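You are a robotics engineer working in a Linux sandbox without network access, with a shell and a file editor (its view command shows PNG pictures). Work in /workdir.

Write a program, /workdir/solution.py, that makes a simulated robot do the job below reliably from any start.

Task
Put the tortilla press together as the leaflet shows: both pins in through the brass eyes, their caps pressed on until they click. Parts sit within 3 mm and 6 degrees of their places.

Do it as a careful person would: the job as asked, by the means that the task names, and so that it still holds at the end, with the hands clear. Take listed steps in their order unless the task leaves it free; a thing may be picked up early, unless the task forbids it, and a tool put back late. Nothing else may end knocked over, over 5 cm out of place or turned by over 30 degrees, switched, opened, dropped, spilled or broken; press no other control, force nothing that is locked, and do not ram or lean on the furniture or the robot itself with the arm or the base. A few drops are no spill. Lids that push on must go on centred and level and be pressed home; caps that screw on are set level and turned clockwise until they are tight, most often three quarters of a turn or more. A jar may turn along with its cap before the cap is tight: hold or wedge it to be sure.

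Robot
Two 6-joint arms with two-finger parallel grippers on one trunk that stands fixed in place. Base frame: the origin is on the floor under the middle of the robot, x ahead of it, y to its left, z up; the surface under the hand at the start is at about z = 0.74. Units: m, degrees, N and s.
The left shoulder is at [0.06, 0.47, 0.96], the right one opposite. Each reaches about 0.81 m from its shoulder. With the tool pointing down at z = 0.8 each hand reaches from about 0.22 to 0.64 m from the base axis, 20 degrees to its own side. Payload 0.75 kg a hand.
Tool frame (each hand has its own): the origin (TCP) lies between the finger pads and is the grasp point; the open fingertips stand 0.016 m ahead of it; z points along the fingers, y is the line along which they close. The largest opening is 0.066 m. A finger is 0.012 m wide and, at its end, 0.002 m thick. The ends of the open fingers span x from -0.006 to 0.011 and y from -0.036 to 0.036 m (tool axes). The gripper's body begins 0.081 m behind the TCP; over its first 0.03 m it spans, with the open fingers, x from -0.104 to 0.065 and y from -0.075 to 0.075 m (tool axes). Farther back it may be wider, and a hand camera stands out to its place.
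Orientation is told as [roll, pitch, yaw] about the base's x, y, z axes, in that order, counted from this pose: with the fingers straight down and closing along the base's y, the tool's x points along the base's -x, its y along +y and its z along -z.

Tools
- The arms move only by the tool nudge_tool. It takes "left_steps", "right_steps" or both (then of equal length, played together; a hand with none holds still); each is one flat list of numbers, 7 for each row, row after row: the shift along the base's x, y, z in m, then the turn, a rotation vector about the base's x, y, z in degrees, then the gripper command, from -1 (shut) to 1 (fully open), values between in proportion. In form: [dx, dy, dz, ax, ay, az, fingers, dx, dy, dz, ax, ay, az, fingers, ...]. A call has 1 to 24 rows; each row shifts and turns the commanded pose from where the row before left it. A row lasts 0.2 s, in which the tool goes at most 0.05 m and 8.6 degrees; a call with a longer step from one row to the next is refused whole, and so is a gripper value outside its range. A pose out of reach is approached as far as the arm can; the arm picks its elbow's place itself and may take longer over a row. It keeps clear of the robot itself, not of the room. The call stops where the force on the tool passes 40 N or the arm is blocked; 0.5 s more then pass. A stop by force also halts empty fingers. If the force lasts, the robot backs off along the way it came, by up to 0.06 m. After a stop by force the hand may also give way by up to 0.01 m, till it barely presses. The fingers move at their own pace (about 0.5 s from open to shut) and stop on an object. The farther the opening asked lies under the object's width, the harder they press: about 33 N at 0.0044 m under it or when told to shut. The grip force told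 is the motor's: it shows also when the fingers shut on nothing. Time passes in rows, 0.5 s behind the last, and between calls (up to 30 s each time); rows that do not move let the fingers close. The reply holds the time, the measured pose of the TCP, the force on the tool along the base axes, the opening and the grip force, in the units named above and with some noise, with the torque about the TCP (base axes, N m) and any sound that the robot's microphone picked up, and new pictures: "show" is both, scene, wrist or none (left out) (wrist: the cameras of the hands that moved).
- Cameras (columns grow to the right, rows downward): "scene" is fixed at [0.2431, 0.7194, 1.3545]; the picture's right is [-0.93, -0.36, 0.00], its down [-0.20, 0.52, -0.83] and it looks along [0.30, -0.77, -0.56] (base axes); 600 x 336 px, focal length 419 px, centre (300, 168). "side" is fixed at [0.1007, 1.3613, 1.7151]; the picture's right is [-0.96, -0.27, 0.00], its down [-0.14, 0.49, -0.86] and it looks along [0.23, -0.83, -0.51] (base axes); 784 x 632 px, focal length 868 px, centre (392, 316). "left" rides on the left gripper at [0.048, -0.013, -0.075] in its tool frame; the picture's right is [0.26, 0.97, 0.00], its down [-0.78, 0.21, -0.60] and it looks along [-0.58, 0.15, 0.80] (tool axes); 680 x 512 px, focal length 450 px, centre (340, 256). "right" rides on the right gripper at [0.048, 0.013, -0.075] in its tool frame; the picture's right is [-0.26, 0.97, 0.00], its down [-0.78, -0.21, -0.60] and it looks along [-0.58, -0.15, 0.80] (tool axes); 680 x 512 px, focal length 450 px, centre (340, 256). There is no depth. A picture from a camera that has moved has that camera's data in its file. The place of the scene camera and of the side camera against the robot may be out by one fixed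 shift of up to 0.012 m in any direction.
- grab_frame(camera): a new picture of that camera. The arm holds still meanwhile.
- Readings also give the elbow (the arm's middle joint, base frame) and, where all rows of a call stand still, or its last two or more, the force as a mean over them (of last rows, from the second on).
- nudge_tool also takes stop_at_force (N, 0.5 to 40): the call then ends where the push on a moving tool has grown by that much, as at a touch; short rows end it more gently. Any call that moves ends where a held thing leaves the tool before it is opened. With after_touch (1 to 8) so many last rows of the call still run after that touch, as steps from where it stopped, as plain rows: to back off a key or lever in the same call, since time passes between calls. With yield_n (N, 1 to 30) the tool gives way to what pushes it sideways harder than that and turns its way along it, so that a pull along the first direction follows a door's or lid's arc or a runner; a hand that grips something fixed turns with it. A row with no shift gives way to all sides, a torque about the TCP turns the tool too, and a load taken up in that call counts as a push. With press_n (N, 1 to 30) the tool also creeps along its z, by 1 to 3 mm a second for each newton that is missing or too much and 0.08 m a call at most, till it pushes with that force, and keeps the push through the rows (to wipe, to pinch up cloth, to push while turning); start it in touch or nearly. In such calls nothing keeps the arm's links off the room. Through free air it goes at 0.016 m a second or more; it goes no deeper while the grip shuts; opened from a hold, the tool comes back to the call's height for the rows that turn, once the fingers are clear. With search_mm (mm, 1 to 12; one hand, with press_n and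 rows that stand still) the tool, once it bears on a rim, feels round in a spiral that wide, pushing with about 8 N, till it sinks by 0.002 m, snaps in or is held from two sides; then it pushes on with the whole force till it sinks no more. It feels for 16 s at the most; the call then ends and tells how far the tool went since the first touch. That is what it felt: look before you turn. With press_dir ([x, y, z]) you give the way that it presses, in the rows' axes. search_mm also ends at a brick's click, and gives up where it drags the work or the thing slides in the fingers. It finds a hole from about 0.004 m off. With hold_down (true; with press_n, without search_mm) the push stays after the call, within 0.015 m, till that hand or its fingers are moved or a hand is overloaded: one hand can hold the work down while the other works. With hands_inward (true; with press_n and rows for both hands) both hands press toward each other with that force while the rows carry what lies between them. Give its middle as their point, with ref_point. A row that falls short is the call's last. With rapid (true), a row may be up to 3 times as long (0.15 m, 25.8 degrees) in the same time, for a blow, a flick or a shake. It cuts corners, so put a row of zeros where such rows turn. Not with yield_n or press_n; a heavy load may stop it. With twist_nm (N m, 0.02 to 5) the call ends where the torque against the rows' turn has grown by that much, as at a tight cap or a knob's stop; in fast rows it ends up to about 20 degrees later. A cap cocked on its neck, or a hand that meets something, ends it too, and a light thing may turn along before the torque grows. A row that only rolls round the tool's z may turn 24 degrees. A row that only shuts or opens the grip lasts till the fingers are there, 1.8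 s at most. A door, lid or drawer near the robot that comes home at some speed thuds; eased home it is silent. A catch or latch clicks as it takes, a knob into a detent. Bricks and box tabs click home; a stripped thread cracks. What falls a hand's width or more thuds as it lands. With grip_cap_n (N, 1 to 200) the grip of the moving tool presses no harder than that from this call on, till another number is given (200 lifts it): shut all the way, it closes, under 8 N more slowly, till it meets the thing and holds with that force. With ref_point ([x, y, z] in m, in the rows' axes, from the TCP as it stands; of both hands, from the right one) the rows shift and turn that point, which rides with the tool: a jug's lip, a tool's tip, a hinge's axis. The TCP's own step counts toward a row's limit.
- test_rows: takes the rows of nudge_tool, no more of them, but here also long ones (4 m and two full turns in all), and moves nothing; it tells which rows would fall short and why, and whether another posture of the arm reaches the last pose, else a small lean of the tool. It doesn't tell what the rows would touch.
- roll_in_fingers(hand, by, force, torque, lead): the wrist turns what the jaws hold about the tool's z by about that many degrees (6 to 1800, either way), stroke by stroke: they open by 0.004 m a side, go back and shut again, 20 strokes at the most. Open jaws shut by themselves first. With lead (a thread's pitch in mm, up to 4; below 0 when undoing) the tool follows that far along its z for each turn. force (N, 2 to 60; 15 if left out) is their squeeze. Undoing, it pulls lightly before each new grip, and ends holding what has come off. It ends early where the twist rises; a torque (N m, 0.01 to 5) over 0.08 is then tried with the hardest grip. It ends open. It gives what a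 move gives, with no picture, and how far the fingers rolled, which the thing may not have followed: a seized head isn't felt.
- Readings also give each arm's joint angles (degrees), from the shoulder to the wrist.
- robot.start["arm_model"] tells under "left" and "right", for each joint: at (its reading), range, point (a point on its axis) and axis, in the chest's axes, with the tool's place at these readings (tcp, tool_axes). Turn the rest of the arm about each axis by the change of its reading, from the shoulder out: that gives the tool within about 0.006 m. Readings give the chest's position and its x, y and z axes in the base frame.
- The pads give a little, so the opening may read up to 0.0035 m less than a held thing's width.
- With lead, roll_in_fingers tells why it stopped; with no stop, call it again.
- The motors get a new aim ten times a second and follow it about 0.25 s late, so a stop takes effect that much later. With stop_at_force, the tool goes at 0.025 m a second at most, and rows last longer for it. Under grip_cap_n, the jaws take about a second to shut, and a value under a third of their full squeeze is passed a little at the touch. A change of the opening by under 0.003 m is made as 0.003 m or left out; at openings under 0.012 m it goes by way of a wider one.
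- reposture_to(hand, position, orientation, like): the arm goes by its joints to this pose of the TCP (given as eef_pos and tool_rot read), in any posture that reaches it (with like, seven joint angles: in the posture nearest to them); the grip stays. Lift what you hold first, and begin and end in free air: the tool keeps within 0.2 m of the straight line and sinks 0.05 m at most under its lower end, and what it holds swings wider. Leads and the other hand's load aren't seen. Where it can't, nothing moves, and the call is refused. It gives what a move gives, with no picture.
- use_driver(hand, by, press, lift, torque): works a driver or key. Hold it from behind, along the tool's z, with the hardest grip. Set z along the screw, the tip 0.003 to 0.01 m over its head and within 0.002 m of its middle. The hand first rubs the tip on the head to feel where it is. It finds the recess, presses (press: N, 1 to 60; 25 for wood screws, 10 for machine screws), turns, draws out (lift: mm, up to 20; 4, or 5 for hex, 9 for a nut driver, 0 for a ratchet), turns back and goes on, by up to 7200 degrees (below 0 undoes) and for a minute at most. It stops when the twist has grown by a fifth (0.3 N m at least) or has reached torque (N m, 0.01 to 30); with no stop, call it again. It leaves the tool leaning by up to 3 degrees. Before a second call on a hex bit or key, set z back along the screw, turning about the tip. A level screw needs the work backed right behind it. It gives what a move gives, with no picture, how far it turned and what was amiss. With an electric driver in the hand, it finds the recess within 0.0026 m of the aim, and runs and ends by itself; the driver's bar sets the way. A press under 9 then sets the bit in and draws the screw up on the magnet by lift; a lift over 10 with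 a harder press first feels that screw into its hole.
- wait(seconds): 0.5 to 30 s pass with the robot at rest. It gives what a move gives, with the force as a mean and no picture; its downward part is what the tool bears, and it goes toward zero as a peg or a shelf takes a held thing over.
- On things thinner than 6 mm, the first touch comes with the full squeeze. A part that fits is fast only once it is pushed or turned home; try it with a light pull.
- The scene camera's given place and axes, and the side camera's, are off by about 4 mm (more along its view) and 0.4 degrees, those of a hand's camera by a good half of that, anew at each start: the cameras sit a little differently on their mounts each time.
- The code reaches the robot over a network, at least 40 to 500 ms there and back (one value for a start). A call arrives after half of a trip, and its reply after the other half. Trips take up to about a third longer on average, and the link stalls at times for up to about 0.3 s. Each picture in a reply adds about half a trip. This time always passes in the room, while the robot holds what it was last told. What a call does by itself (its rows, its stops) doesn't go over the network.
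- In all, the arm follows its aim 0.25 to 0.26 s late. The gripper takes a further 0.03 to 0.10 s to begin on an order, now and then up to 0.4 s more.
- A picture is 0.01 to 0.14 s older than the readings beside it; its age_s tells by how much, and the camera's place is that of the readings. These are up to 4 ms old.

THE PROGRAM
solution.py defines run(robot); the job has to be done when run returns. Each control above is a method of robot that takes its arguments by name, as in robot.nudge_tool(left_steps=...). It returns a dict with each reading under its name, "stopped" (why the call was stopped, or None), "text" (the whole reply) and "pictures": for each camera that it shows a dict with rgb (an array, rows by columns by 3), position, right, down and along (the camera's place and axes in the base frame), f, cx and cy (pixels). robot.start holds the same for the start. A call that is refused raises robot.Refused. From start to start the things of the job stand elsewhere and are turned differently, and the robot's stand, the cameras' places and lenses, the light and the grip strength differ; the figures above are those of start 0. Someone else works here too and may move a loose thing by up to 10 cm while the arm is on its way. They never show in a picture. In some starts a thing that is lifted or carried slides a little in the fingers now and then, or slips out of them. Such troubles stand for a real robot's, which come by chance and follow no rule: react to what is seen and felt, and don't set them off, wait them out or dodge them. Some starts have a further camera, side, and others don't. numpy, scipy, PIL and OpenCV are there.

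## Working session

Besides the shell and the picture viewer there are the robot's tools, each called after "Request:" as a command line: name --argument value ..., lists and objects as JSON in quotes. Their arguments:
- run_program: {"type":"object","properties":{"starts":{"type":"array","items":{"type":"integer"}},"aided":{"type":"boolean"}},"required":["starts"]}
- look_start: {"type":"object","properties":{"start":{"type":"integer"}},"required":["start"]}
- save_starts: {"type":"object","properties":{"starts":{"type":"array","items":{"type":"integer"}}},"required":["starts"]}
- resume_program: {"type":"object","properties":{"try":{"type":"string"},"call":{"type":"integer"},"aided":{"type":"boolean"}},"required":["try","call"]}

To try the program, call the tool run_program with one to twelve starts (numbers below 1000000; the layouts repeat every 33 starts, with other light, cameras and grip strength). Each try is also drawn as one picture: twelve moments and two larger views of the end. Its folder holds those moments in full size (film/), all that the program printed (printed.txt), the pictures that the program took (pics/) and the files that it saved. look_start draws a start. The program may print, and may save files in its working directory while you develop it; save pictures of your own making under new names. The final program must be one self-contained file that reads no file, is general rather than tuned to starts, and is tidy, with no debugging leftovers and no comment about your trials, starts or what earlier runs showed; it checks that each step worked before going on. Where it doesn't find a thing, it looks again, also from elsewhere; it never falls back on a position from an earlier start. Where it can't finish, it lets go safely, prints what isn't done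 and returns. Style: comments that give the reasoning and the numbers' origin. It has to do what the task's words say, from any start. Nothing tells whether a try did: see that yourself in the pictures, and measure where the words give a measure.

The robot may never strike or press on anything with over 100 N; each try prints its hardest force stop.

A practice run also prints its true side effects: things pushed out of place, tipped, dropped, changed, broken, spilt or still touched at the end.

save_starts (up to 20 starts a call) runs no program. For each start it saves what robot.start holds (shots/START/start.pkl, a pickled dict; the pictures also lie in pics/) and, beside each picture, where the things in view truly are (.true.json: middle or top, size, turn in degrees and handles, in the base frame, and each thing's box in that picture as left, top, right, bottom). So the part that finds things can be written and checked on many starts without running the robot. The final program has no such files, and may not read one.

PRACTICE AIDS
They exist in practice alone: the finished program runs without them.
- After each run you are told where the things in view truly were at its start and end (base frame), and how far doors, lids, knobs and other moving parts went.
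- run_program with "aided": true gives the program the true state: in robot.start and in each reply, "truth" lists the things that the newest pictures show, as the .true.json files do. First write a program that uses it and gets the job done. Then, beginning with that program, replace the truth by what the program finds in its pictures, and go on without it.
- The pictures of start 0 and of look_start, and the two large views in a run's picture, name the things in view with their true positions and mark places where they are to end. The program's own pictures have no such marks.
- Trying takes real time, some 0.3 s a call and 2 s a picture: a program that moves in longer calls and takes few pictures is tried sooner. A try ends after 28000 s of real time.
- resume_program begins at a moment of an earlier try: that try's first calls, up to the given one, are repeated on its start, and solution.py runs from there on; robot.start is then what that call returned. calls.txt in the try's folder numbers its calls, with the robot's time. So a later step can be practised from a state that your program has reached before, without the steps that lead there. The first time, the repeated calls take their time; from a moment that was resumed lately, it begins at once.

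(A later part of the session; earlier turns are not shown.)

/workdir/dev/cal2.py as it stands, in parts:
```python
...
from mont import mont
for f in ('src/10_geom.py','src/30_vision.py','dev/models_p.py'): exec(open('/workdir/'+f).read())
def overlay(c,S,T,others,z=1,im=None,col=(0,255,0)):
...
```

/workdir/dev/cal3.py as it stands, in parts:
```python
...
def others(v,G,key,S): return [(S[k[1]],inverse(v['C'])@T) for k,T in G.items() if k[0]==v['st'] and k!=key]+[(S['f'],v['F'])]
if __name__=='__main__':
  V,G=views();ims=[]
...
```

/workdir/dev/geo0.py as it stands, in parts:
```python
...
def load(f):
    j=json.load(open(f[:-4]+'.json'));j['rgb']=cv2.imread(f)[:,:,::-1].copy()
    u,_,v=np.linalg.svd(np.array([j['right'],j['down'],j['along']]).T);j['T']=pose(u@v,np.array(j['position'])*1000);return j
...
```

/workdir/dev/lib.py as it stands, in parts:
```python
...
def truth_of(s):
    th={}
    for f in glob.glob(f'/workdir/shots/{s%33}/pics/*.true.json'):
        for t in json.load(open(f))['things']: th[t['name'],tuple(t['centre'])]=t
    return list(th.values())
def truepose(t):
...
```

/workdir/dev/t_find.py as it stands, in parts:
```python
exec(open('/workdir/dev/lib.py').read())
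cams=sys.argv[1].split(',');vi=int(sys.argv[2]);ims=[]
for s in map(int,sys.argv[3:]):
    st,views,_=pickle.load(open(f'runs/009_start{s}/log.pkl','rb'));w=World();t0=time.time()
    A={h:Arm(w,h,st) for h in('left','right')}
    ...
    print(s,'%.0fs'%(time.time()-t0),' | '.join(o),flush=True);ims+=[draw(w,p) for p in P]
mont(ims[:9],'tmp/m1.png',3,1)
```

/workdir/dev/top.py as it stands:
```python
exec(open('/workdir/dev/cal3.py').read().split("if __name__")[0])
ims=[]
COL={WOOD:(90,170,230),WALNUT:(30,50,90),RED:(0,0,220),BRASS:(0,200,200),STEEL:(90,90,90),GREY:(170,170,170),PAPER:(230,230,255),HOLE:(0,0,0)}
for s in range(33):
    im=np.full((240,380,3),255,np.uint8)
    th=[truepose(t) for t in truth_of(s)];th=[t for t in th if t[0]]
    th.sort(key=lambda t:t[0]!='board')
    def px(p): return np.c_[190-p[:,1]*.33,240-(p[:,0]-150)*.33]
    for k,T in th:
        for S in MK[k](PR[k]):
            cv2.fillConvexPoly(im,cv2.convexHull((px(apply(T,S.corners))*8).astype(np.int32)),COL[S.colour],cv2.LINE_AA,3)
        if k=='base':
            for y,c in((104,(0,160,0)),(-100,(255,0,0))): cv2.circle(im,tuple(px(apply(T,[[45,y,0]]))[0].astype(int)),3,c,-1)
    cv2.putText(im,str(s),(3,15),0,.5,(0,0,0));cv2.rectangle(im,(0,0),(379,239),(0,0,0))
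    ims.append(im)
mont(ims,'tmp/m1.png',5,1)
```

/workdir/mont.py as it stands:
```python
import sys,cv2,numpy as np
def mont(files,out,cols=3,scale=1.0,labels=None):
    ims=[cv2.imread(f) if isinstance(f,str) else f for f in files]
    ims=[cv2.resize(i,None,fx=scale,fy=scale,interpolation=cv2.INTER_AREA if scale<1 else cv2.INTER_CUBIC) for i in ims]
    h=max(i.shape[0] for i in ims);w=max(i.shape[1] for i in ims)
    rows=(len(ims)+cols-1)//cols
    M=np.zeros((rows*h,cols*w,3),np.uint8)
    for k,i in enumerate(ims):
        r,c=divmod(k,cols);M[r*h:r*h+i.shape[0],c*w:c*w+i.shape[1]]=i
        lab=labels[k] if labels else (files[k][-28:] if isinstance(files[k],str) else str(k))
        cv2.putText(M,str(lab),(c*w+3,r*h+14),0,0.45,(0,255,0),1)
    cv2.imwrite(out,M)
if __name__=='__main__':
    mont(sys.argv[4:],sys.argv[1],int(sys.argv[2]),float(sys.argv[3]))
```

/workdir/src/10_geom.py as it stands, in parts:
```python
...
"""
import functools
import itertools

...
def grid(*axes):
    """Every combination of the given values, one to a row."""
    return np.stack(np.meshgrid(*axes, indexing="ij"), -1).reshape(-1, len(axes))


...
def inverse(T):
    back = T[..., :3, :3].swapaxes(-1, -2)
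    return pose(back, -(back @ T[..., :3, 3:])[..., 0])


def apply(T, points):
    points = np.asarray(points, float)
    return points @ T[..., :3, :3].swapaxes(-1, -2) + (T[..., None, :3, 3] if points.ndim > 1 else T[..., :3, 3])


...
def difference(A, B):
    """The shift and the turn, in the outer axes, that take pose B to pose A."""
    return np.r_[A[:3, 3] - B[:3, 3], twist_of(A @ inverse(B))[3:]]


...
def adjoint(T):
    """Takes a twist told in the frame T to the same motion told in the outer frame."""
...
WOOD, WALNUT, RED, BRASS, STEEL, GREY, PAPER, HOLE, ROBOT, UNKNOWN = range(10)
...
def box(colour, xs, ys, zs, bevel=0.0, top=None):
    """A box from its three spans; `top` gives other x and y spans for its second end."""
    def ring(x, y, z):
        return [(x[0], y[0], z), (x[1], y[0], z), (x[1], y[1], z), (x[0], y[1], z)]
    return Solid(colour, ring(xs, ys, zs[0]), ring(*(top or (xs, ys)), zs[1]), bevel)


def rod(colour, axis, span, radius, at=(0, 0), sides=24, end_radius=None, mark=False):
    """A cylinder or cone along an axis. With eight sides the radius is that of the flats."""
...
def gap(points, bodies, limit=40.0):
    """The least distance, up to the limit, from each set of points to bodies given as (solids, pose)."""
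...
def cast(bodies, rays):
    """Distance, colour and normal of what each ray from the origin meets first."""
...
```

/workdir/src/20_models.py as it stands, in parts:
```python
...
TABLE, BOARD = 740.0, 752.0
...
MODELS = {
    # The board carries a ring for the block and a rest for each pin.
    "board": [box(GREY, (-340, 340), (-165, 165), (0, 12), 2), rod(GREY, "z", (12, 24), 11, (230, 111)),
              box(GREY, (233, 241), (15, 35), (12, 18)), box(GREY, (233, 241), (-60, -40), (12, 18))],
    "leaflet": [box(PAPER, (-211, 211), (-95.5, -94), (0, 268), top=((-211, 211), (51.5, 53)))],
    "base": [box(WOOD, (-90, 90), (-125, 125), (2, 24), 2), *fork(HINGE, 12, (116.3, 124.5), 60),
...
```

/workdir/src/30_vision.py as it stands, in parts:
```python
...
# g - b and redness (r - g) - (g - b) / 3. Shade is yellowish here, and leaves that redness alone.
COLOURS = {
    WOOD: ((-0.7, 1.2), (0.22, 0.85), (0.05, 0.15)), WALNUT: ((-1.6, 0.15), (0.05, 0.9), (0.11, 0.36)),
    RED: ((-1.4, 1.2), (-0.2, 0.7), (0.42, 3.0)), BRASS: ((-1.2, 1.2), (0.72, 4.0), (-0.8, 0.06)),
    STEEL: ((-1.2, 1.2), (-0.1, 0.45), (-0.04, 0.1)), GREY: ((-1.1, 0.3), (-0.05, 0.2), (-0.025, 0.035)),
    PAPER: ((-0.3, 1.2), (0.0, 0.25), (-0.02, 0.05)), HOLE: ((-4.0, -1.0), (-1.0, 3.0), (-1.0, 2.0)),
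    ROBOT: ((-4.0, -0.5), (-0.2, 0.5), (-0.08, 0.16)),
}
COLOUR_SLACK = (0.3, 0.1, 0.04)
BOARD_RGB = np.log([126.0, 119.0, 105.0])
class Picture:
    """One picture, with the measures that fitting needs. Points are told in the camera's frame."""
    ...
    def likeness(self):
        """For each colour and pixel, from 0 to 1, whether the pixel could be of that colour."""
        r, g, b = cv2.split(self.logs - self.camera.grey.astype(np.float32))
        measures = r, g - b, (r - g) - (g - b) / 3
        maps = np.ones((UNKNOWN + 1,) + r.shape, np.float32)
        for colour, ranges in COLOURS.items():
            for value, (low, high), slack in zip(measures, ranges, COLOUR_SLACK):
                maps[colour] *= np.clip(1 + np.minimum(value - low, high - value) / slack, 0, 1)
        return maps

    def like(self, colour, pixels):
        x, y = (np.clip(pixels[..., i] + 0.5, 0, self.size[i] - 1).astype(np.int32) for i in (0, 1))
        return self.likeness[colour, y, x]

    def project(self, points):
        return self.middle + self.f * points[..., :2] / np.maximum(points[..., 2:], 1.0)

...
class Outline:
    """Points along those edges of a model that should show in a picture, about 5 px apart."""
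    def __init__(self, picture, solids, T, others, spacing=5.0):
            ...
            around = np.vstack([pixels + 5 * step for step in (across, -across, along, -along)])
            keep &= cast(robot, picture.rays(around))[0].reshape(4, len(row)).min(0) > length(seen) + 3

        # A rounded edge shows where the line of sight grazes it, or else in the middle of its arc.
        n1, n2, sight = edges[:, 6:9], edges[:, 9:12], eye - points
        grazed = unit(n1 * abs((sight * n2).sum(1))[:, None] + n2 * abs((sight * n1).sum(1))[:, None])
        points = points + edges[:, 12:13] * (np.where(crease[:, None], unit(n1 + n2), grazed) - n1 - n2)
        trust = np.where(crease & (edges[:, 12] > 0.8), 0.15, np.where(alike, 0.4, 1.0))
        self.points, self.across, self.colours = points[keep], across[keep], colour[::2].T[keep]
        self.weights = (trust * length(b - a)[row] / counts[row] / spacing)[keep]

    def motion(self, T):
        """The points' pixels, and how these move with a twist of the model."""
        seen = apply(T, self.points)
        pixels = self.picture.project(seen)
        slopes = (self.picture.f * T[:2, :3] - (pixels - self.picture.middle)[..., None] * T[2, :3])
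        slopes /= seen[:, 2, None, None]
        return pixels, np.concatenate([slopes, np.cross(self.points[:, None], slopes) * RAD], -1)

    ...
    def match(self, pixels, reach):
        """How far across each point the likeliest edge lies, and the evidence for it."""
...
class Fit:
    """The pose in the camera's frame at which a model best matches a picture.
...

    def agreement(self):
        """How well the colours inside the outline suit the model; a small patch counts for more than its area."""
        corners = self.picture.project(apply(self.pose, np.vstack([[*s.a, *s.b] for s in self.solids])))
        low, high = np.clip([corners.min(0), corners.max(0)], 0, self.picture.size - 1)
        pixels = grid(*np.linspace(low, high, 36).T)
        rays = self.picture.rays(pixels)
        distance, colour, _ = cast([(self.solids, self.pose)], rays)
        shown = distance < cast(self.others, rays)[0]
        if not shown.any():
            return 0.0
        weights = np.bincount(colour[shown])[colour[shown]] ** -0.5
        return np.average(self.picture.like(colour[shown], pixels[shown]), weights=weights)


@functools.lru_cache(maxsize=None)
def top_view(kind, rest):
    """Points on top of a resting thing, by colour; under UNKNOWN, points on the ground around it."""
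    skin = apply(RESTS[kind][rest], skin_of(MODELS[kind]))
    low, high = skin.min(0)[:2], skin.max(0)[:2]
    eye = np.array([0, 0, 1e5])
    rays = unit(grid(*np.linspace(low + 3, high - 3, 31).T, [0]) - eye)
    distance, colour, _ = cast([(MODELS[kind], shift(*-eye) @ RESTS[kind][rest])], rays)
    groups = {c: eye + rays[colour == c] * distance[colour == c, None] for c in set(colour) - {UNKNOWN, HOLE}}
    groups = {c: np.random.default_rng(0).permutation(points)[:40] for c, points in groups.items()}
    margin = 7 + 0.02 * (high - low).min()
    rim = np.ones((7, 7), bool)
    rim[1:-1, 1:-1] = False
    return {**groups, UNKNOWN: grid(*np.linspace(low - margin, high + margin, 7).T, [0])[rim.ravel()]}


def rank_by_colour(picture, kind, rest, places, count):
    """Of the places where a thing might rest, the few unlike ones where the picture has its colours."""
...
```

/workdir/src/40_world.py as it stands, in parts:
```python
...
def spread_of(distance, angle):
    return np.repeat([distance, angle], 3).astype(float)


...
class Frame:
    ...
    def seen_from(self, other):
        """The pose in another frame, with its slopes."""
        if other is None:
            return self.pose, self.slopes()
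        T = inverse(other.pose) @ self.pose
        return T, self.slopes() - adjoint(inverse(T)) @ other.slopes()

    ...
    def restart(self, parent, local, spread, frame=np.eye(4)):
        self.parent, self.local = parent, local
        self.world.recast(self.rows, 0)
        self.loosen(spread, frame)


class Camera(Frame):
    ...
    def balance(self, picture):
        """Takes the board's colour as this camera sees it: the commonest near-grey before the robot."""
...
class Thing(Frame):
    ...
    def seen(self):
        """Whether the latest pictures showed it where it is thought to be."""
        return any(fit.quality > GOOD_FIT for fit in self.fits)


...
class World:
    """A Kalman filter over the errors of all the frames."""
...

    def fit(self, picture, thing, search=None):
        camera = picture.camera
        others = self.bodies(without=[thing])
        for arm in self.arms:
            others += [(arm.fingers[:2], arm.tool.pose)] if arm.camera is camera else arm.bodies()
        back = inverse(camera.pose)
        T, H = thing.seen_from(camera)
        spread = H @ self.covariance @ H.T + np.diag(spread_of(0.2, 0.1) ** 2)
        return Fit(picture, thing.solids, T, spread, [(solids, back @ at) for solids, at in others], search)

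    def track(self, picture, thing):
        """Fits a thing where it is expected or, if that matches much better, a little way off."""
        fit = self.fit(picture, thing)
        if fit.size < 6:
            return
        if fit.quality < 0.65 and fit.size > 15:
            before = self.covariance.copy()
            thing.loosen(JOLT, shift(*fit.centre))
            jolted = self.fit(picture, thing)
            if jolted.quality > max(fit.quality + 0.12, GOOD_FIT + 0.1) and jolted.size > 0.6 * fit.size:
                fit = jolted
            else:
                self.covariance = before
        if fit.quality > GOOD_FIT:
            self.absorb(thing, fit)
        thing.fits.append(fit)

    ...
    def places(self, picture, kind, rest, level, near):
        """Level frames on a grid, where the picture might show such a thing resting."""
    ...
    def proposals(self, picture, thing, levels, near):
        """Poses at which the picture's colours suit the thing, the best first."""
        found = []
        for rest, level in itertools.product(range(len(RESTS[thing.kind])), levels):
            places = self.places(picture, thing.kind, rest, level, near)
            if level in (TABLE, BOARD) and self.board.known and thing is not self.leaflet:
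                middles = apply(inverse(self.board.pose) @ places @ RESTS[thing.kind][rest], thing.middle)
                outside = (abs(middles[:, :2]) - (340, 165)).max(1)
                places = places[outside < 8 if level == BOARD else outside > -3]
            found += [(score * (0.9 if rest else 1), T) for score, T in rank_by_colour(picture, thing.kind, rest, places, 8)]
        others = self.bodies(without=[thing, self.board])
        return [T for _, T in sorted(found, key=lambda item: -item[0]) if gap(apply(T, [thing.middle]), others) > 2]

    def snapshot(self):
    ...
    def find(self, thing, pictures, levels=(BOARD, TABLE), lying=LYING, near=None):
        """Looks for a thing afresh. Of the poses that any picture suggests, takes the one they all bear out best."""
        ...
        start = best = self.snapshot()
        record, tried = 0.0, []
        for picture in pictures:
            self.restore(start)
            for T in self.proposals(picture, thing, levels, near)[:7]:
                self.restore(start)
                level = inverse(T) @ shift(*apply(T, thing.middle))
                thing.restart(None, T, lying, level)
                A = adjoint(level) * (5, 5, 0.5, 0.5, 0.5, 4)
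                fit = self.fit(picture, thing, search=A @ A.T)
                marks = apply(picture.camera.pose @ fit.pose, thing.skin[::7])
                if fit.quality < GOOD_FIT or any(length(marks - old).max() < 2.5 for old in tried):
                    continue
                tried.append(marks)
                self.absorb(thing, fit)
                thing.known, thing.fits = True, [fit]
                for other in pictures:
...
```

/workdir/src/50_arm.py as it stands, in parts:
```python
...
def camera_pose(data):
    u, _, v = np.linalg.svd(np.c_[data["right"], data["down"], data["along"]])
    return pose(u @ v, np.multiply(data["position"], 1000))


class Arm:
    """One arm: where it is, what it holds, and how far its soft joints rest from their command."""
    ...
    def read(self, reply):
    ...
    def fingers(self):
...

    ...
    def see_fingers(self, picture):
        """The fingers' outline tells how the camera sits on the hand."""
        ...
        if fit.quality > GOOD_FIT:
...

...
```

```bash
cd /workdir && cat > dev/t_small.py <<'E'
exec(open('/workdir/dev/lib.py').read())
def zoom(fit,size=300):
    pic=fit.picture;o=Outline(pic,fit.solids,fit.pose,fit.others,spacing=3);px,_=o.motion(fit.pose);off,ev=o.match(px,1.5);g=ev*np.exp(-(off/1.6)**2)
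    c=(px.min(0)+px.max(0))/2;z=size/((px.max(0)-px.min(0)).max()+14)
    M=np.array([[z,0,size/2-z*c[0]],[0,z,size/2-z*c[1]]]);im=cv2.warpAffine((255*(np.clip(pic.rgb[:,:,::-1],0,255)/255)**.8).astype(np.uint8),M,(size,size),flags=cv2.INTER_CUBIC)
    for p,e in zip(px,g): cv2.circle(im,tuple((M@np.r_[p,1]).round().astype(int)),2,(int(255*(1-e)),int(255*e),0),-1,cv2.LINE_AA)
    return im
if __name__=='__main__':
  ims=[];labs=[]
  for s in map(int,sys.argv[2:]):
    st,views,_=pickle.load(open(f'runs/009_start{s}/log.pkl','rb'));w=World()
    A={h:Arm(w,h,st) for h in('left','right')};C={h:A[h].camera for h in A}
    C['scene']=Camera(w,'scene',None,camera_pose(st['pictures']['scene']),spread_of(8,.4));v=views[int(sys.argv[1])]
    for a in A.values(): a.read(v)
    P=[Picture(C[c],v['pictures'][c]) for c in C]
    for p in P: p.camera.balance(p)
    for p in P[:2]: A[p.camera.name].see_fingers(p)
    for th in w.things[:2]: w.find(th,P,(BOARD,))
    for k,T in map(truepose,truth_of(s)):
        if k in('pin','cap','block'):
            th=[t for t in w.things if t.kind==k][0];th.restart(None,T,[10,10,1,1,1,10])
            f=w.fit(P[k!='cap'],th)
            if f.size>5: ims.append(zoom(f));labs.append('%d q%.2f a%.2f n%d'%(s,f.quality,f.agreement(),f.size))
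  mont(ims[:20],'tmp/m1.png',5,1,labs)
E
export OMP_NUM_THREADS=1; python3 dev/t_small.py 0 39 46 54 56
```

```text
(no output)
```

View /workdir/tmp/m1.png

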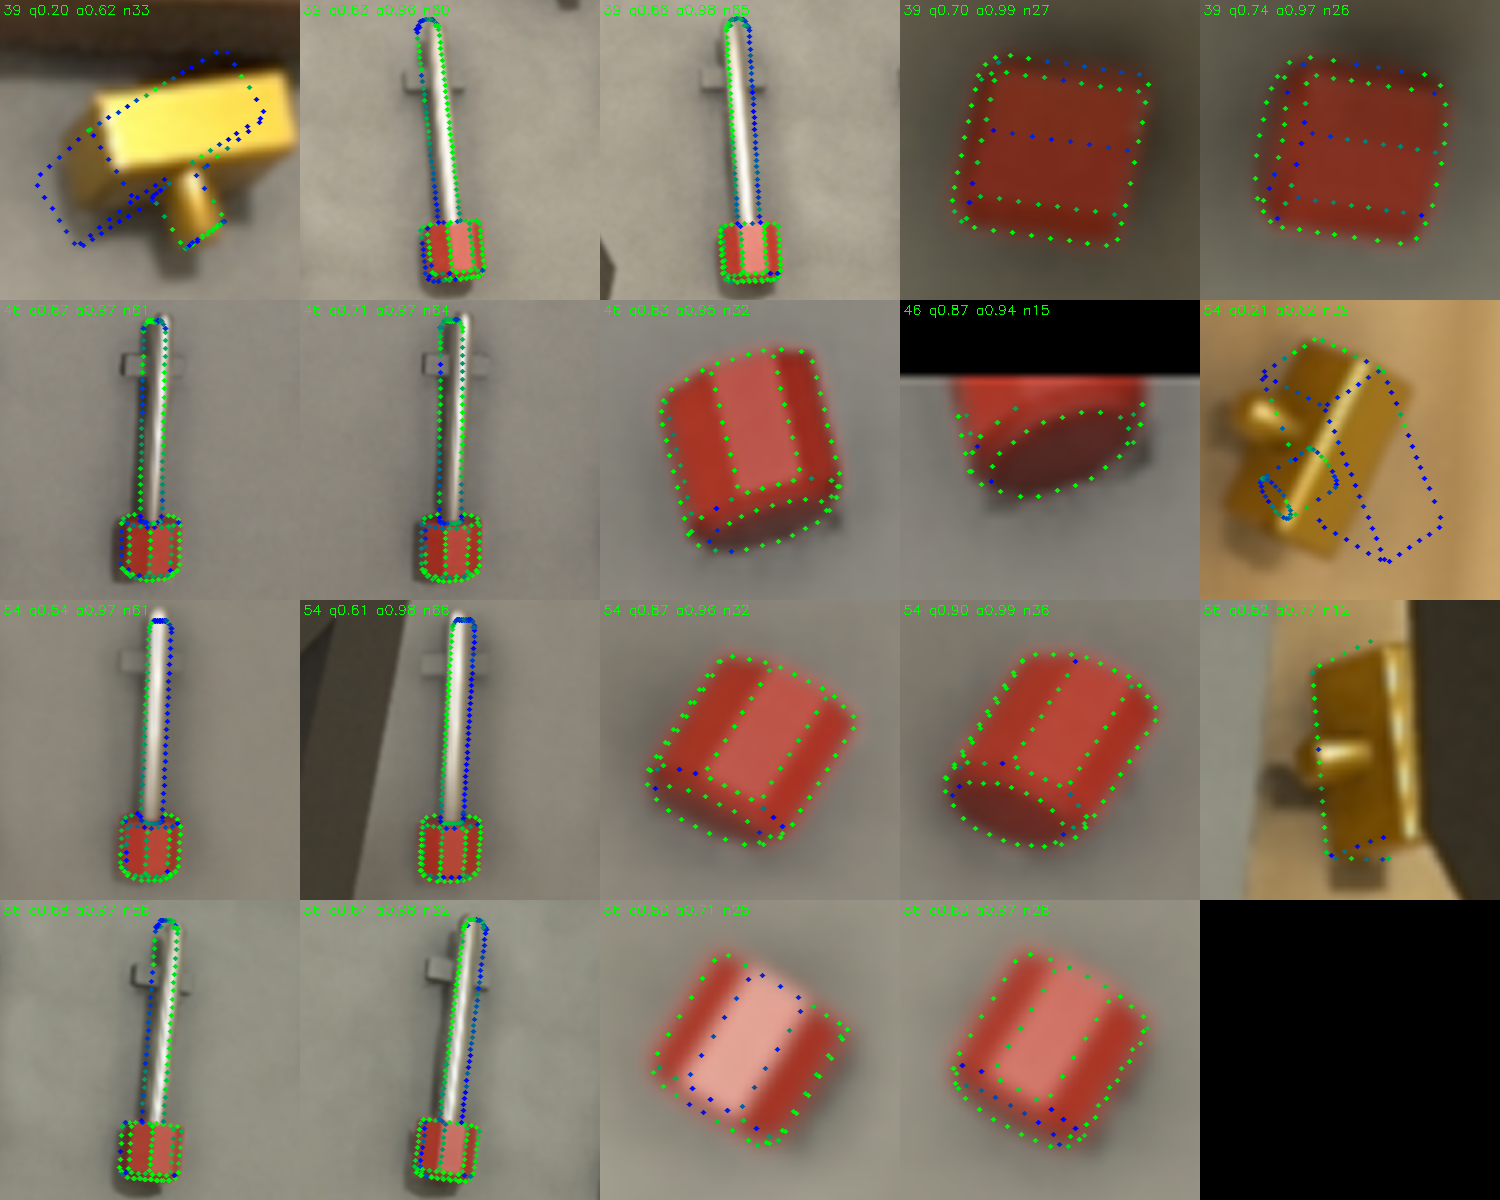

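```bash
cd /workdir && python3 - <<'E'
p='src/30_vision.py';s=open(p).read()
old=s[s.index("COLOURS = {"):s.index("COLOUR_SLACK")]
new='''COLOURS = [
    (WOOD, (-0.7, 1.2), (0.22, 0.85), (0.05, 0.15)), (WALNUT, (-1.6, 0.15), (0.05, 0.9), (0.11, 0.36)),
    (RED, (-1.4, 1.2), (-0.2, 0.7), (0.42, 3.0)), (BRASS, (-1.2, 1.2), (0.72, 4.0), (-0.8, 0.06)),
    (STEEL, (-1.2, 1.2), (-0.1, 0.45), (-0.04, 0.1)), (GREY, (-1.1, 0.3), (-0.05, 0.2), (-0.025, 0.035)),
    (PAPER, (-0.3, 1.2), (0.0, 0.25), (-0.02, 0.05)), (HOLE, (-4.0, -1.0), (-1.0, 3.0), (-1.0, 2.0)),
    (ROBOT, (-4.0, -0.5), (-0.2, 0.5), (-0.08, 0.16)),
    # Where a face mirrors the lamp, it is paler.
    (RED, (0.35, 1.2), (0.0, 0.3), (0.22, 3.0)), (BRASS, (0.55, 1.2), (0.2, 4.0), (-0.8, -0.04)),
]
'''
s=s.replace(old,new)
old=s[s.index("        maps = np.ones((UNKNOWN"):s.index("        return maps")]
new='''        maps = np.zeros((UNKNOWN + 1,) + r.shape, np.float32)
        maps[UNKNOWN] = 1
        for colour, *ranges in COLOURS:
            inside = [np.clip(1 + np.minimum(value - low, high - value) / slack, 0, 1)
                      for value, (low, high), slack in zip(measures, ranges, COLOUR_SLACK)]
            maps[colour] = np.maximum(maps[colour], np.prod(inside, 0))
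'''
s=s.replace(old,new)
s=s.replace("""        self.points, self.across, self.colours = points[keep], across[keep], colour[::2].T[keep]
""","""        if solids[0].colour != GREY:
            # Strong colours bleed into the grey beside them.
            colour[colour == GREY] = UNKNOWN
        self.points, self.across, self.colours = points[keep], across[keep], colour[::2].T[keep]
""")
open(p,'w').write(s)
p='src/20_models.py';s=open(p).read()
s=s.replace('rod(GREY, "z", (12, 24), 11, (230, 111))','rod(GREY, "z", (12, 24), 12, (230, 115))').replace("box(GREY, (233, 241), (15, 35), (12, 18)), box(GREY, (233, 241), (-60, -40), (12, 18))","box(GREY, (233, 241), (18, 42), (12, 18)), box(GREY, (233, 241), (-57, -33), (12, 18))")
open(p,'w').write(s)
E
export OMP_NUM_THREADS=1; python3 dev/t_find.py scene,left,right 0 35 39 44 46 & python3 dev/t_find.py scene,left,right 1 54 55 56 42; wait; python3 dev/top.py
```

```text
35 10s f0.69 | f0.69 | base 4/2 r84,l84 | plat 11/1 l86,s77 | boar 10/1 r44,s65,l79 | leve 6/180 r75,s81 | leaf [355.   7.]-102 l65,s75,r63 | bloc MISS | pin 5/0 r62 | pin 4/0 r64 | cap 5/180 l68 | cap 5/90 s75
54 14s f0.74 | f0.76 | base 9/1 s86,l86,r75 | plat 7/1 s85,l79,r53 | boar 7/1 r72,s65,l74 | leve 7/180 r80,s78 | leaf [352. -49.]-82 r62,s70,l95 | bloc 13/90 s43,r36 | pin 7/1 r66,s62 | pin 9/3 r68,s61 | cap 8/0 l77,s83 | cap 217/164 l50
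39 12s f0.65 | f0.70 | base 11/0 l81,s64,r87 | plat 10/0 s89,l78 | boar 76/0 s61,l61,r14 | leve 27/1 r55,l47 | leaf [337.  56.]-95 s77,l61,r29 | bloc MISS | pin 21/12 r46 | pin 522/81 s49,l34 | cap 14/90 l50,s84 | cap 20/4 s85,l72
55 15s f0.75 | f0.67 | base 2/0 r79,s79,l81 | plat 2/0 l80,s83 | boar 124/0 l63,s41,r26 | leve 3/0 s85,r79 | leaf [341. 171.]-102 s73,l84,r81 | bloc 3/0 s65,r59 | pin 3/4 r65,s71 | pin 3/5 r60,s68 | cap 2/1 l89,s88 | cap 12/178 s69,l76
44 13s f0.60 | f0.67 | base 21/1 s84,r79 | plat 12/0 l90,s89 | boar MISS | leve 14/1 r62 | leaf MISS | bloc 22/180 r49 | pin 15/0 r62 | pin 17/6 r57 | cap 12/3 s82,l87 | cap 11/1 s79,l85
56 13s f0.70 | f0.75 | base 4/0 r87,s64,l61 | plat 5/0 l76,s82 | boar 7/0 r73,s65,l72 | leve 7/180 r76,s83 | leaf [337.  33.]-94 s77,l89,r69 | bloc MISS | pin 8/2 r72,s41 | pin MISS | cap 5/0 l62,s78 | cap 503/179 r75,s19
46 12s f0.66 | f0.76 | base 10/0 r53,s84 | plat 5/0 s91,l90 | boar 6/0 s66,l80,r68 | leve 6/0 s77,r81 | leaf [334. -89.]-93 s50,l88,r44 | bloc 8/90 s58 | pin 13/3 r70,s56 | pin MISS | cap 10/0 s68,l82 | cap 500/90 r53,s55
42 14s f0.76 | f0.80 | base 2/0 r56,s82,l85 | plat 5/1 s76,l76 | boar 4/0 r58,s58,l47 | leve 15/179 l91,s67,r72 | leaf [332. -78.]-95 s74,l93 | bloc 6/0 s49,r35 | pin 7/1 s54,r56 | pin 7/1 r53,s52 | cap 3/1 l77,s64 | cap 3/179 l59,s53Traceback (most recent call last):
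  File "/workdir/dev/top.py", line 11, in <module>
    cv2.fillConvexPoly(im,cv2.convexHull((px(apply(T,S.corners))*8).astype(np.int32)),COL[S.colour],cv2.LINE_AA,3)
                                                     ^^^^^^^^^
AttributeError: 'Solid' object has no attribute 'corners'
```

```bash
cd /workdir && python3 - <<'E'
p='src/30_vision.py';s=open(p).read()
s=s.replace('''    def like(self, colour, pixels):''','''    def without(self, bodies):
        """A copy in which the colours that these bodies explain say nothing for or against another thing."""
        rest = copy.copy(self)
        rest.likeness = self.likeness.copy()
        for solids, T in bodies:
            for solid in solids:
                corners = apply(T, [*solid.a, *solid.b])
                if solid.colour != GREY and corners[:, 2].min() > 5:
                    hull = cv2.convexHull(self.project(corners).round().astype(np.int32))
                    for colour in (solid.colour, GREY):
                        cv2.fillConvexPoly(rest.likeness[colour], hull, 0.35)
                        cv2.polylines(rest.likeness[colour], [hull], True, 0.35, 4)
        return rest

    def like(self, colour, pixels):''')
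old=s[s.index("    def agreement(self):"):s.index("@functools.lru_cache(maxsize=None)\ndef top_view")]
new='''    def agreement(self):
        """How well the colours inside the outline suit the model; a small patch counts for more than its area."""
        picture, main = self.picture, self.solids[0].colour
        corners = picture.project(apply(self.pose, np.vstack([[*s.a, *s.b] for s in self.solids])))
        low, high = np.clip([corners.min(0) - 10, corners.max(0) + 10], 0, picture.size - 1)
        pixels = grid(*np.linspace(low, high, 44).T)
        rays = picture.rays(pixels)
        distance, colour, _ = cast([(self.solids, self.pose)], rays)
        nearest, beside, _ = cast(self.others, rays)
        shown = distance < nearest
        if not shown.any():
            return 0.0
        weights = np.bincount(colour[shown])[colour[shown]] ** -0.5
        suited = np.average(picture.like(colour[shown], pixels[shown]), weights=weights)
        if main == GREY:
            suited = min(1.0, 1.25 * suited)        # parts that are not yet found cover some of the board
        if main in (RED, BRASS):
            # Where the colour goes on beyond the outline, this is a piece of something else.
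            reach = 1 + 2 * np.ceil(3 * 44 / np.maximum(high - low, 20)).astype(int)
            explained = cv2.dilate((shown | (beside == main)).reshape(44, 44).astype(np.uint8), np.ones(reach))
            suited /= 1 + 3 * (picture.like(main, pixels[explained.ravel() == 0]) > 0.9).sum() / shown.sum()
        return suited


'''
s=s.replace(old,new)
open(p,'w').write(s)
p='src/10_geom.py';s=open(p).read()
s=s.replace("import functools\n","import copy\nimport functools\n")
open(p,'w').write(s)
p='src/40_world.py';s=open(p).read()
old=s[s.index("    def fit(self, picture"):s.index("    def track(")]
new='''    def others(self, thing, camera):
        """Everything else that a camera may see, in its frame."""
        bodies = self.bodies(without=[thing])
        for arm in self.arms:
            bodies += [(arm.fingers[:2], arm.tool.pose)] if arm.camera is camera else arm.bodies()
        back = inverse(camera.pose)
        return [(solids, back @ T) for solids, T in bodies]

    def fit(self, picture, thing, search=None):
        T, H = thing.seen_from(picture.camera)
        spread = H @ self.covariance @ H.T + np.diag(spread_of(0.2, 0.1) ** 2)
        return Fit(picture, thing.solids, T, spread, self.others(thing, picture.camera), search)

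'''
s=s.replace(old,new)
s=s.replace('''        found = []
        for rest, level in itertools''','''        found, picture = [], picture.without(self.others(thing, picture.camera))
        for rest, level in itertools''')
s=s.replace("A = adjoint(level) * (5, 5, 0.5, 0.5, 0.5, 4)","A = adjoint(level) * ((25, 8, 0.5, 0.1, 0.1, 2) if thing is self.board else (5, 5, 0.5, 0.5, 0.5, 4))")
open(p,'w').write(s)
E
cat > dev/top.py <<'E'
exec(open('/workdir/dev/lib.py').read())
ims=[]
COL={WOOD:(90,170,230),WALNUT:(30,50,90),RED:(0,0,220),BRASS:(0,200,200),STEEL:(90,90,90),GREY:(170,170,170),PAPER:(230,230,255),HOLE:(0,0,0)}
for s in range(33):
    im=np.full((200,300,3),255,np.uint8)
    th=[truepose(t) for t in truth_of(s)];th=[t for t in th if t[0]]
    th.sort(key=lambda t:t[0]!='board')
    def px(p): return np.c_[150-p[:,1]*.29,200-(p[:,0]-150)*.29]
    for k,T in th:
        for S in MODELS[k]:
            cv2.fillConvexPoly(im,cv2.convexHull((px(apply(T,[*S.a,*S.b]))*8).astype(np.int32)),COL[S.colour],cv2.LINE_AA,3)
        if k=='base':
            for y,c in((104,(0,160,0)),(-100,(255,0,0))): cv2.circle(im,tuple(px(apply(T,[[45,y,0]]))[0].astype(int)),3,c,-1)
    cv2.putText(im,str(s),(3,15),0,.5,(0,0,0));cv2.rectangle(im,(0,0),(299,199),(0,0,0))
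    ims.append(im)
mont(ims,'tmp/top.png',6,1,['']*33)
E
export OMP_NUM_THREADS=1; python3 dev/t_find.py scene,left,right 0 35 39 44 46 & python3 dev/t_find.py scene,left,right 1 54 55 56 42; wait; python3 dev/top.py
```

```text
35 10s f0.69 | f0.70 | base 4/2 r83,l84 | plat 11/1 l86,s79 | boar 10/1 r76,s77,l82 | leve 9/180 r76,s86 | leaf [360.   5.]-102 s76,l54,r64 | bloc 27/180 r67,s8 | pin 10/0 r67,s85 | pin 11/1 r62 | cap 7/1 l92 | cap 7/1 s83
54 14s f0.74 | f0.76 | base 9/1 s86,l87,r75 | plat 7/1 s84,l78,r54 | boar 7/1 r78,s74,l77 | leve 7/180 r80,s77 | leaf [352. -49.]-82 r62,s71,l95 | bloc 13/90 s43,r35 | pin 9/2 r68,s63 | pin 7/1 r64,s57 | cap 8/0 s82,l77 | cap 9/4 s79
39 12s f0.66 | f0.71 | base 11/0 l80,s65,r87 | plat 10/0 s90,l77 | boar 116/0 s68,l70,r15 | leve 29/1 r51,l43 | leaf [336.  97.]-95 s76,l61,r28 | bloc MISS | pin 26/1 r63 | pin 24/3 r63,l10 | cap 14/1 l74,s85 | cap 20/1 s85,l74
55 14s f0.76 | f0.67 | base 2/0 r80,s78,l83 | plat 2/0 l80,s84 | boar 2/0 l85,s76,r66 | leve 1/0 r78,s82 | leaf [345.  46.]-102 s73,l84,r82 | bloc 3/0 s62,r60 | pin 2/3 r64,s71 | pin 1/1 r60,s65 | cap 2/1 s91,l93 | cap 3/180 s70,l79
44 11s f0.59 | f0.67 | base 21/1 s87,r80 | plat 12/0 l90,s87 | boar 14/0 l81,s84,r81 | leve 13/0 r61 | leaf [309.  28.]-86 s67,r77 | bloc 23/180 r47 | pin 16/1 r64 | pin 16/4 r63 | cap 13/3 s81,l86 | cap 12/2 l84,s74
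56 14s f0.71 | f0.75 | base 4/0 r87,s63,l61 | plat 5/0 l76,s81 | boar 7/0 s80,l77,r83 | leve 7/180 r78,s84 | leaf [336.  34.]-94 s77,l89,r68 | bloc MISS | pin 8/2 r74,s42 | pin 9/2 r67,s41 | cap 6/1 s80,l62 | cap 6/2 s76,l73
46 13s f0.66 | f0.77 | base 10/0 r53,s86 | plat 5/0 s89,l93 | boar 5/0 s78,l85,r83 | leve 3/180 s77,r80 | leaf [331. -86.]-94 s48,l86,r64 | bloc 7/93 s57 | pin 10/4 r68,s43 | pin 10/3 r68,s56 | cap 9/0 s66,l82 | cap 9/1 s79,l87
42 15s f0.75 | f0.80 | base 2/0 r56,s80,l84 | plat 1/0 s86,l78 | boar MISS | leve 5/0 r67,s72,l83 | leaf MISS | bloc 9/38 s64,r40 | pin 10/5 r58,s53 | pin 11/8 r51,s48 | cap 5/1 s80,l78 | cap 5/3 s82,l78
```

View /workdir/tmp/top.png

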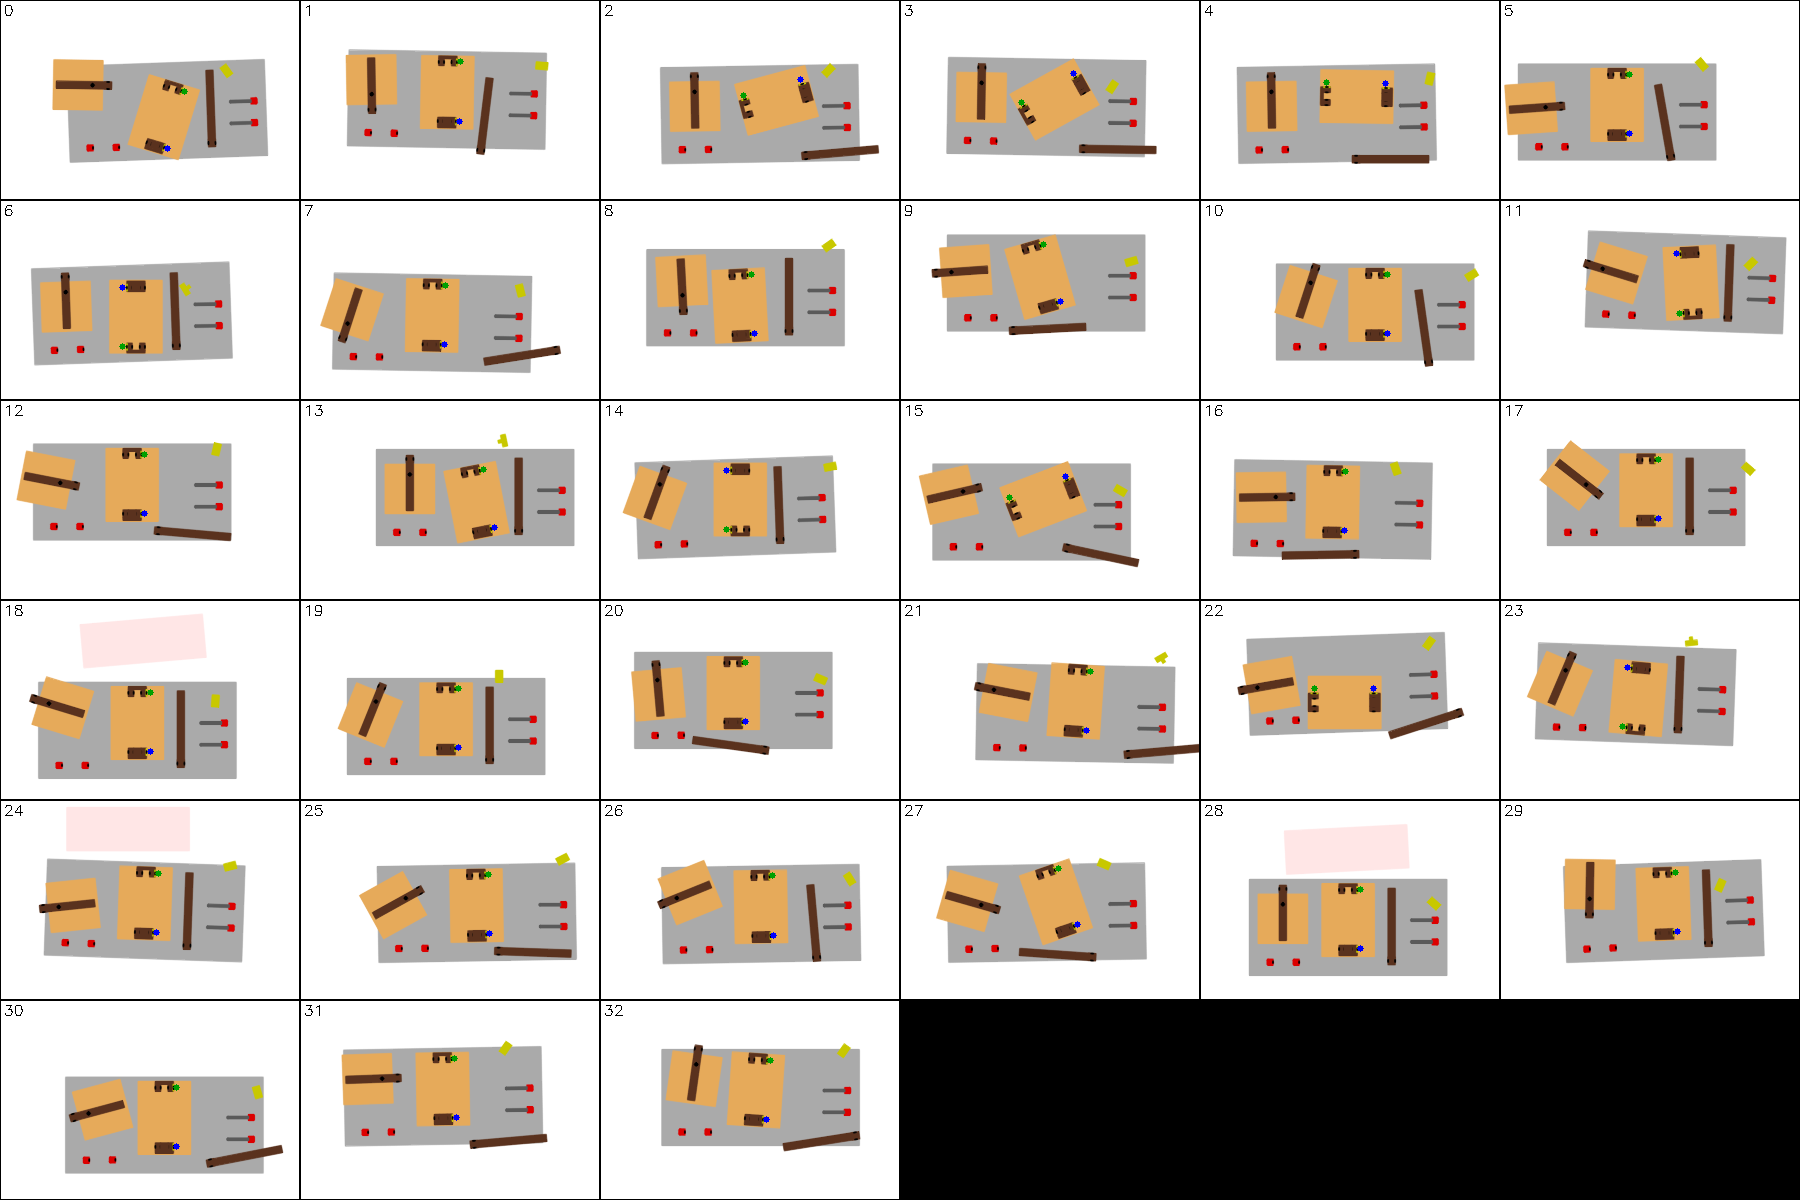

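```bash
cd /workdir && cat > tmp/a.py <<'E'
exec(open('/workdir/dev/lib.py').read())
ims=[]
for s,vi in((39,0),(42,1)):
    st,views,_=pickle.load(open(f'runs/009_start{s}/log.pkl','rb'));w=World()
    A={h:Arm(w,h,st) for h in('left','right')};C={h:A[h].camera for h in A}
    C['scene']=Camera(w,'scene',None,camera_pose(st['pictures']['scene']),spread_of(8,.4));v=views[vi]
    for a in A.values(): a.read(v)
    P=[Picture(C[c],v['pictures'][c]) for c in C]
    for p in P: p.camera.balance(p);print(np.exp(p.camera.grey))
    for th in w.things[:2]: w.find(th,P,(BOARD,))
    T0=[T for k,T in map(truepose,truth_of(s)) if k=='board'][0]
    for p in P:
        q=p.without(w.others(w.board,p.camera));ims.append((np.dstack([q.likeness[GREY]*255,q.likeness[BRASS]*255,p.rgb[:,:,0]*.8])).astype(np.uint8))
        print([(round(float(sc),2),difference(T,T0)[[0,1,5]].round().tolist()) for sc,T in rank_by_colour(q,'board',0,w.places(q,'board',0,TABLE,None),8)])
mont(ims,'tmp/m1.png',3,.6)
E
OMP_NUM_THREADS=1 python3 tmp/a.py
```

```text
[115.47 112.7   96.85]
[153.88 145.47 127.8 ]
[106.42 106.    95.44]
[(0.5, [12.0, -176.0, 1.0]), (0.47, [12.0, -20.0, 1.0]), (0.46, [-24.0, 4.0, 10.0]), (0.41, [0.0, -92.0, -2.0]), (0.39, [12.0, -104.0, 10.0]), (0.38, [-60.0, -8.0, -2.0]), (0.38, [0.0, 64.0, -2.0]), (0.38, [-72.0, -176.0, -14.0])]
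[(0.45, [24.0, -44.0, -5.0]), (0.42, [-12.0, -32.0, 7.0]), (0.41, [-12.0, -116.0, 13.0]), (0.4, [96.0, -56.0, -11.0]), (0.39, [24.0, -140.0, -5.0]), (0.38, [108.0, -8.0, 7.0]), (0.38, [12.0, -200.0, 4.0]), (0.38, [36.0, -116.0, -17.0])]
[(0.45, [0.0, 124.0, 1.0]), (0.41, [12.0, -20.0, 1.0]), (0.41, [0.0, -104.0, -2.0]), (0.4, [0.0, 16.0, 13.0]), (0.39, [12.0, -188.0, 1.0]), (0.38, [-36.0, -128.0, -17.0]), (0.38, [-24.0, 16.0, -11.0]), (0.37, [-84.0, -20.0, 7.0])]
[138.04 136.53 122.77]
[125.67 125.86 114.25]
[123.9  127.21 116.26]
[(0.44, [-9.0, -67.0, 15.0]), (0.42, [3.0, -31.0, 0.0]), (0.41, [3.0, -91.0, -9.0]), (0.4, [-69.0, -127.0, -3.0]), (0.39, [-57.0, -175.0, 12.0]), (0.39, [27.0, -115.0, 3.0]), (0.39, [3.0, 41.0, 9.0]), (0.39, [-81.0, -79.0, 12.0])]
[(0.46, [3.0, -7.0, -3.0]), (0.44, [-45.0, -7.0, 6.0]), (0.41, [27.0, -19.0, -15.0]), (0.4, [-117.0, -79.0, 15.0]), (0.39, [-105.0, -43.0, -9.0]), (0.38, [-105.0, 29.0, 15.0]), (0.38, [-21.0, -235.0, 3.0]), (0.38, [-141.0, -43.0, 0.0])]
[(0.52, [3.0, -7.0, 0.0]), (0.51, [15.0, 17.0, 15.0]), (0.5, [15.0, -115.0, -12.0]), (0.49, [3.0, -103.0, 0.0]), (0.49, [-45.0, -31.0, -12.0]), (0.47, [-33.0, -55.0, 9.0]), (0.46, [-117.0, -7.0, 15.0]), (0.46, [-69.0, 29.0, 6.0])]
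```

View /workdir/tmp/m1.png

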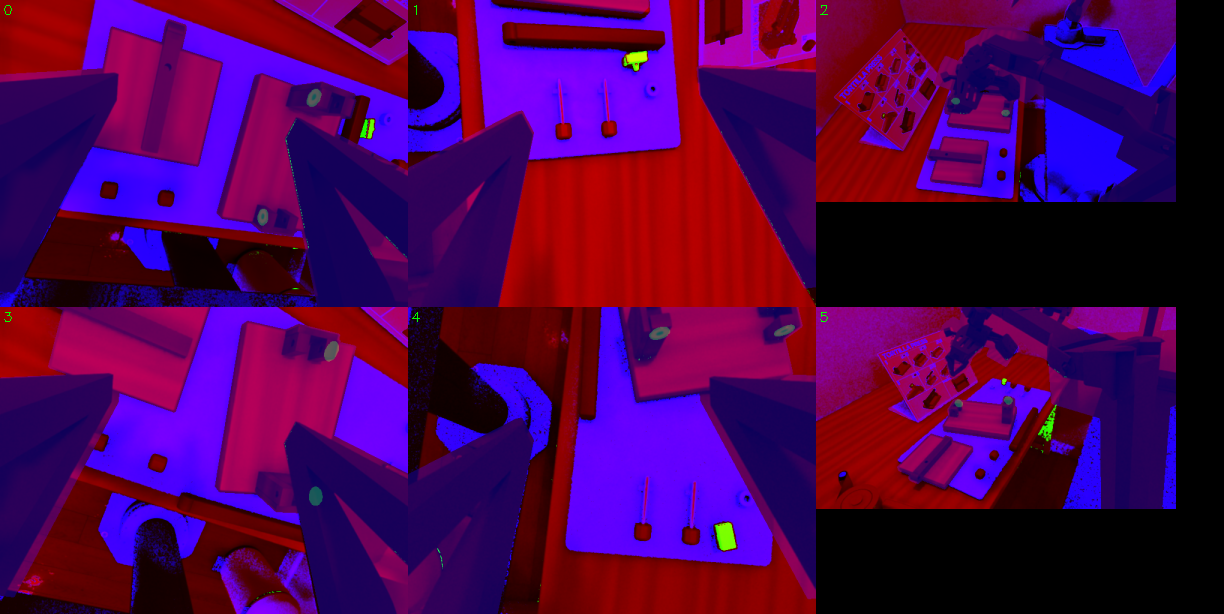

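```bash
cd /workdir && python3 - <<'E'
p='src/40_world.py';s=open(p).read()
s=s.replace('''        others = self.bodies(without=[thing, self.board])
        return [T for _, T in sorted(found, key=lambda item: -item[0]) if gap(apply(T, [thing.middle]), others) > 2]
''','''        return [T for _, T in sorted(found, key=lambda item: -item[0])]
''')
open(p,'w').write(s)
p='src/30_vision.py';s=open(p).read()
s=s.replace("permutation(points)[:40] for","permutation(points)[:160 if c == GREY else 40] for")
open(p,'w').write(s)
E
export OMP_NUM_THREADS=1; python3 dev/t_find.py scene,left,right 0 35 39 44 46 & python3 dev/t_find.py scene,left,right 1 54 55 56 42; wait
```

```text
35 11s f0.69 | f0.70 | base 4/2 r83,l84 | plat 11/1 l86,s79 | boar 10/1 r76,s77,l83 | leve 8/0 s87,r77 | leaf [360.   5.]-102 s76,l55,r64 | bloc 27/180 r69,s6 | pin 11/1 r62 | pin 10/0 r67 | cap 8/1 l92 | cap 8/1 s83
54 14s f0.74 | f0.76 | base 9/1 s86,l87,r75 | plat 7/1 s84,l78,r54 | boar 7/1 r78,s74,l77 | leve 7/180 r81,s77 | leaf [352. -49.]-82 r62,s71,l95 | bloc 13/90 s43,r35 | pin 7/1 r65,s29 | pin 9/3 r68,s61 | cap 8/0 s82,l77 | cap 9/5 s79
39 13s f0.66 | f0.71 | base 11/0 l80,s65,r87 | plat 10/0 s90,l77 | boar 9/1 s85,l81,r32 | leve 26/0 r65,l4 | leaf [338. -10.]-95 s76,l61,r30 | bloc MISS | pin 23/1 r73 | pin 567/1 l42,s51 | cap 7/0 s83,l75 | cap 522/2 r62,l27
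55 15s f0.76 | f0.67 | base 2/0 r80,s78,l83 | plat 2/0 l80,s84 | boar 2/0 r67,s76,l85 | leve 2/0 s83,r78 | leaf [345.  46.]-102 s73,l84,r81 | bloc 3/0 s62,r60 | pin 3/3 r64,s71 | pin 1/1 r60,s65 | cap 2/1 s91,l93 | cap 3/179 s68,l79
44 12s f0.59 | f0.67 | base 21/1 s87,r80 | plat 12/0 l90,s87 | boar 14/0 s85,l80,r81 | leve 13/0 r61 | leaf [309.  27.]-86 s67,r78 | bloc 23/180 r49 | pin 16/1 r64 | pin 16/4 r63 | cap 13/3 s82,l85 | cap 12/2 l84,s75
56 13s f0.71 | f0.75 | base 4/0 r87,s63,l61 | plat 5/0 l76,s81 | boar 7/0 r84,s80,l76 | leve 7/180 r77,s84 | leaf [337.  33.]-94 s77,l89,r68 | bloc MISS | pin 8/2 r74,s41 | pin 8/2 r67,s40 | cap 5/3 s75,l73 | cap 6/1 s81,l62
46 12s f0.66 | f0.77 | base 10/0 r53,s86 | plat 5/0 s89,l93 | boar 5/0 l85,s78,r80 | leve 4/180 s76,r79 | leaf [334. -88.]-93 s50,l87,r43 | bloc 8/90 s63 | pin 13/4 r69,s58 | pin 12/2 r65,s57 | cap 11/1 s68,l82 | cap 11/1 s76,l88
42 14s f0.75 | f0.80 | base 2/0 r56,s80,l84 | plat 1/0 s86,l78 | boar 2/0 r64,s69,l51 | leve 13/179 l91,s70,r72 | leaf [332. -80.]-95 s75,l94 | bloc 3/0 s48,r36 | pin 6/0 r45,s48,l91 | pin 6/0 r49,s48 | cap 4/1 l77,s78 | cap 4/1 s81,l78
```

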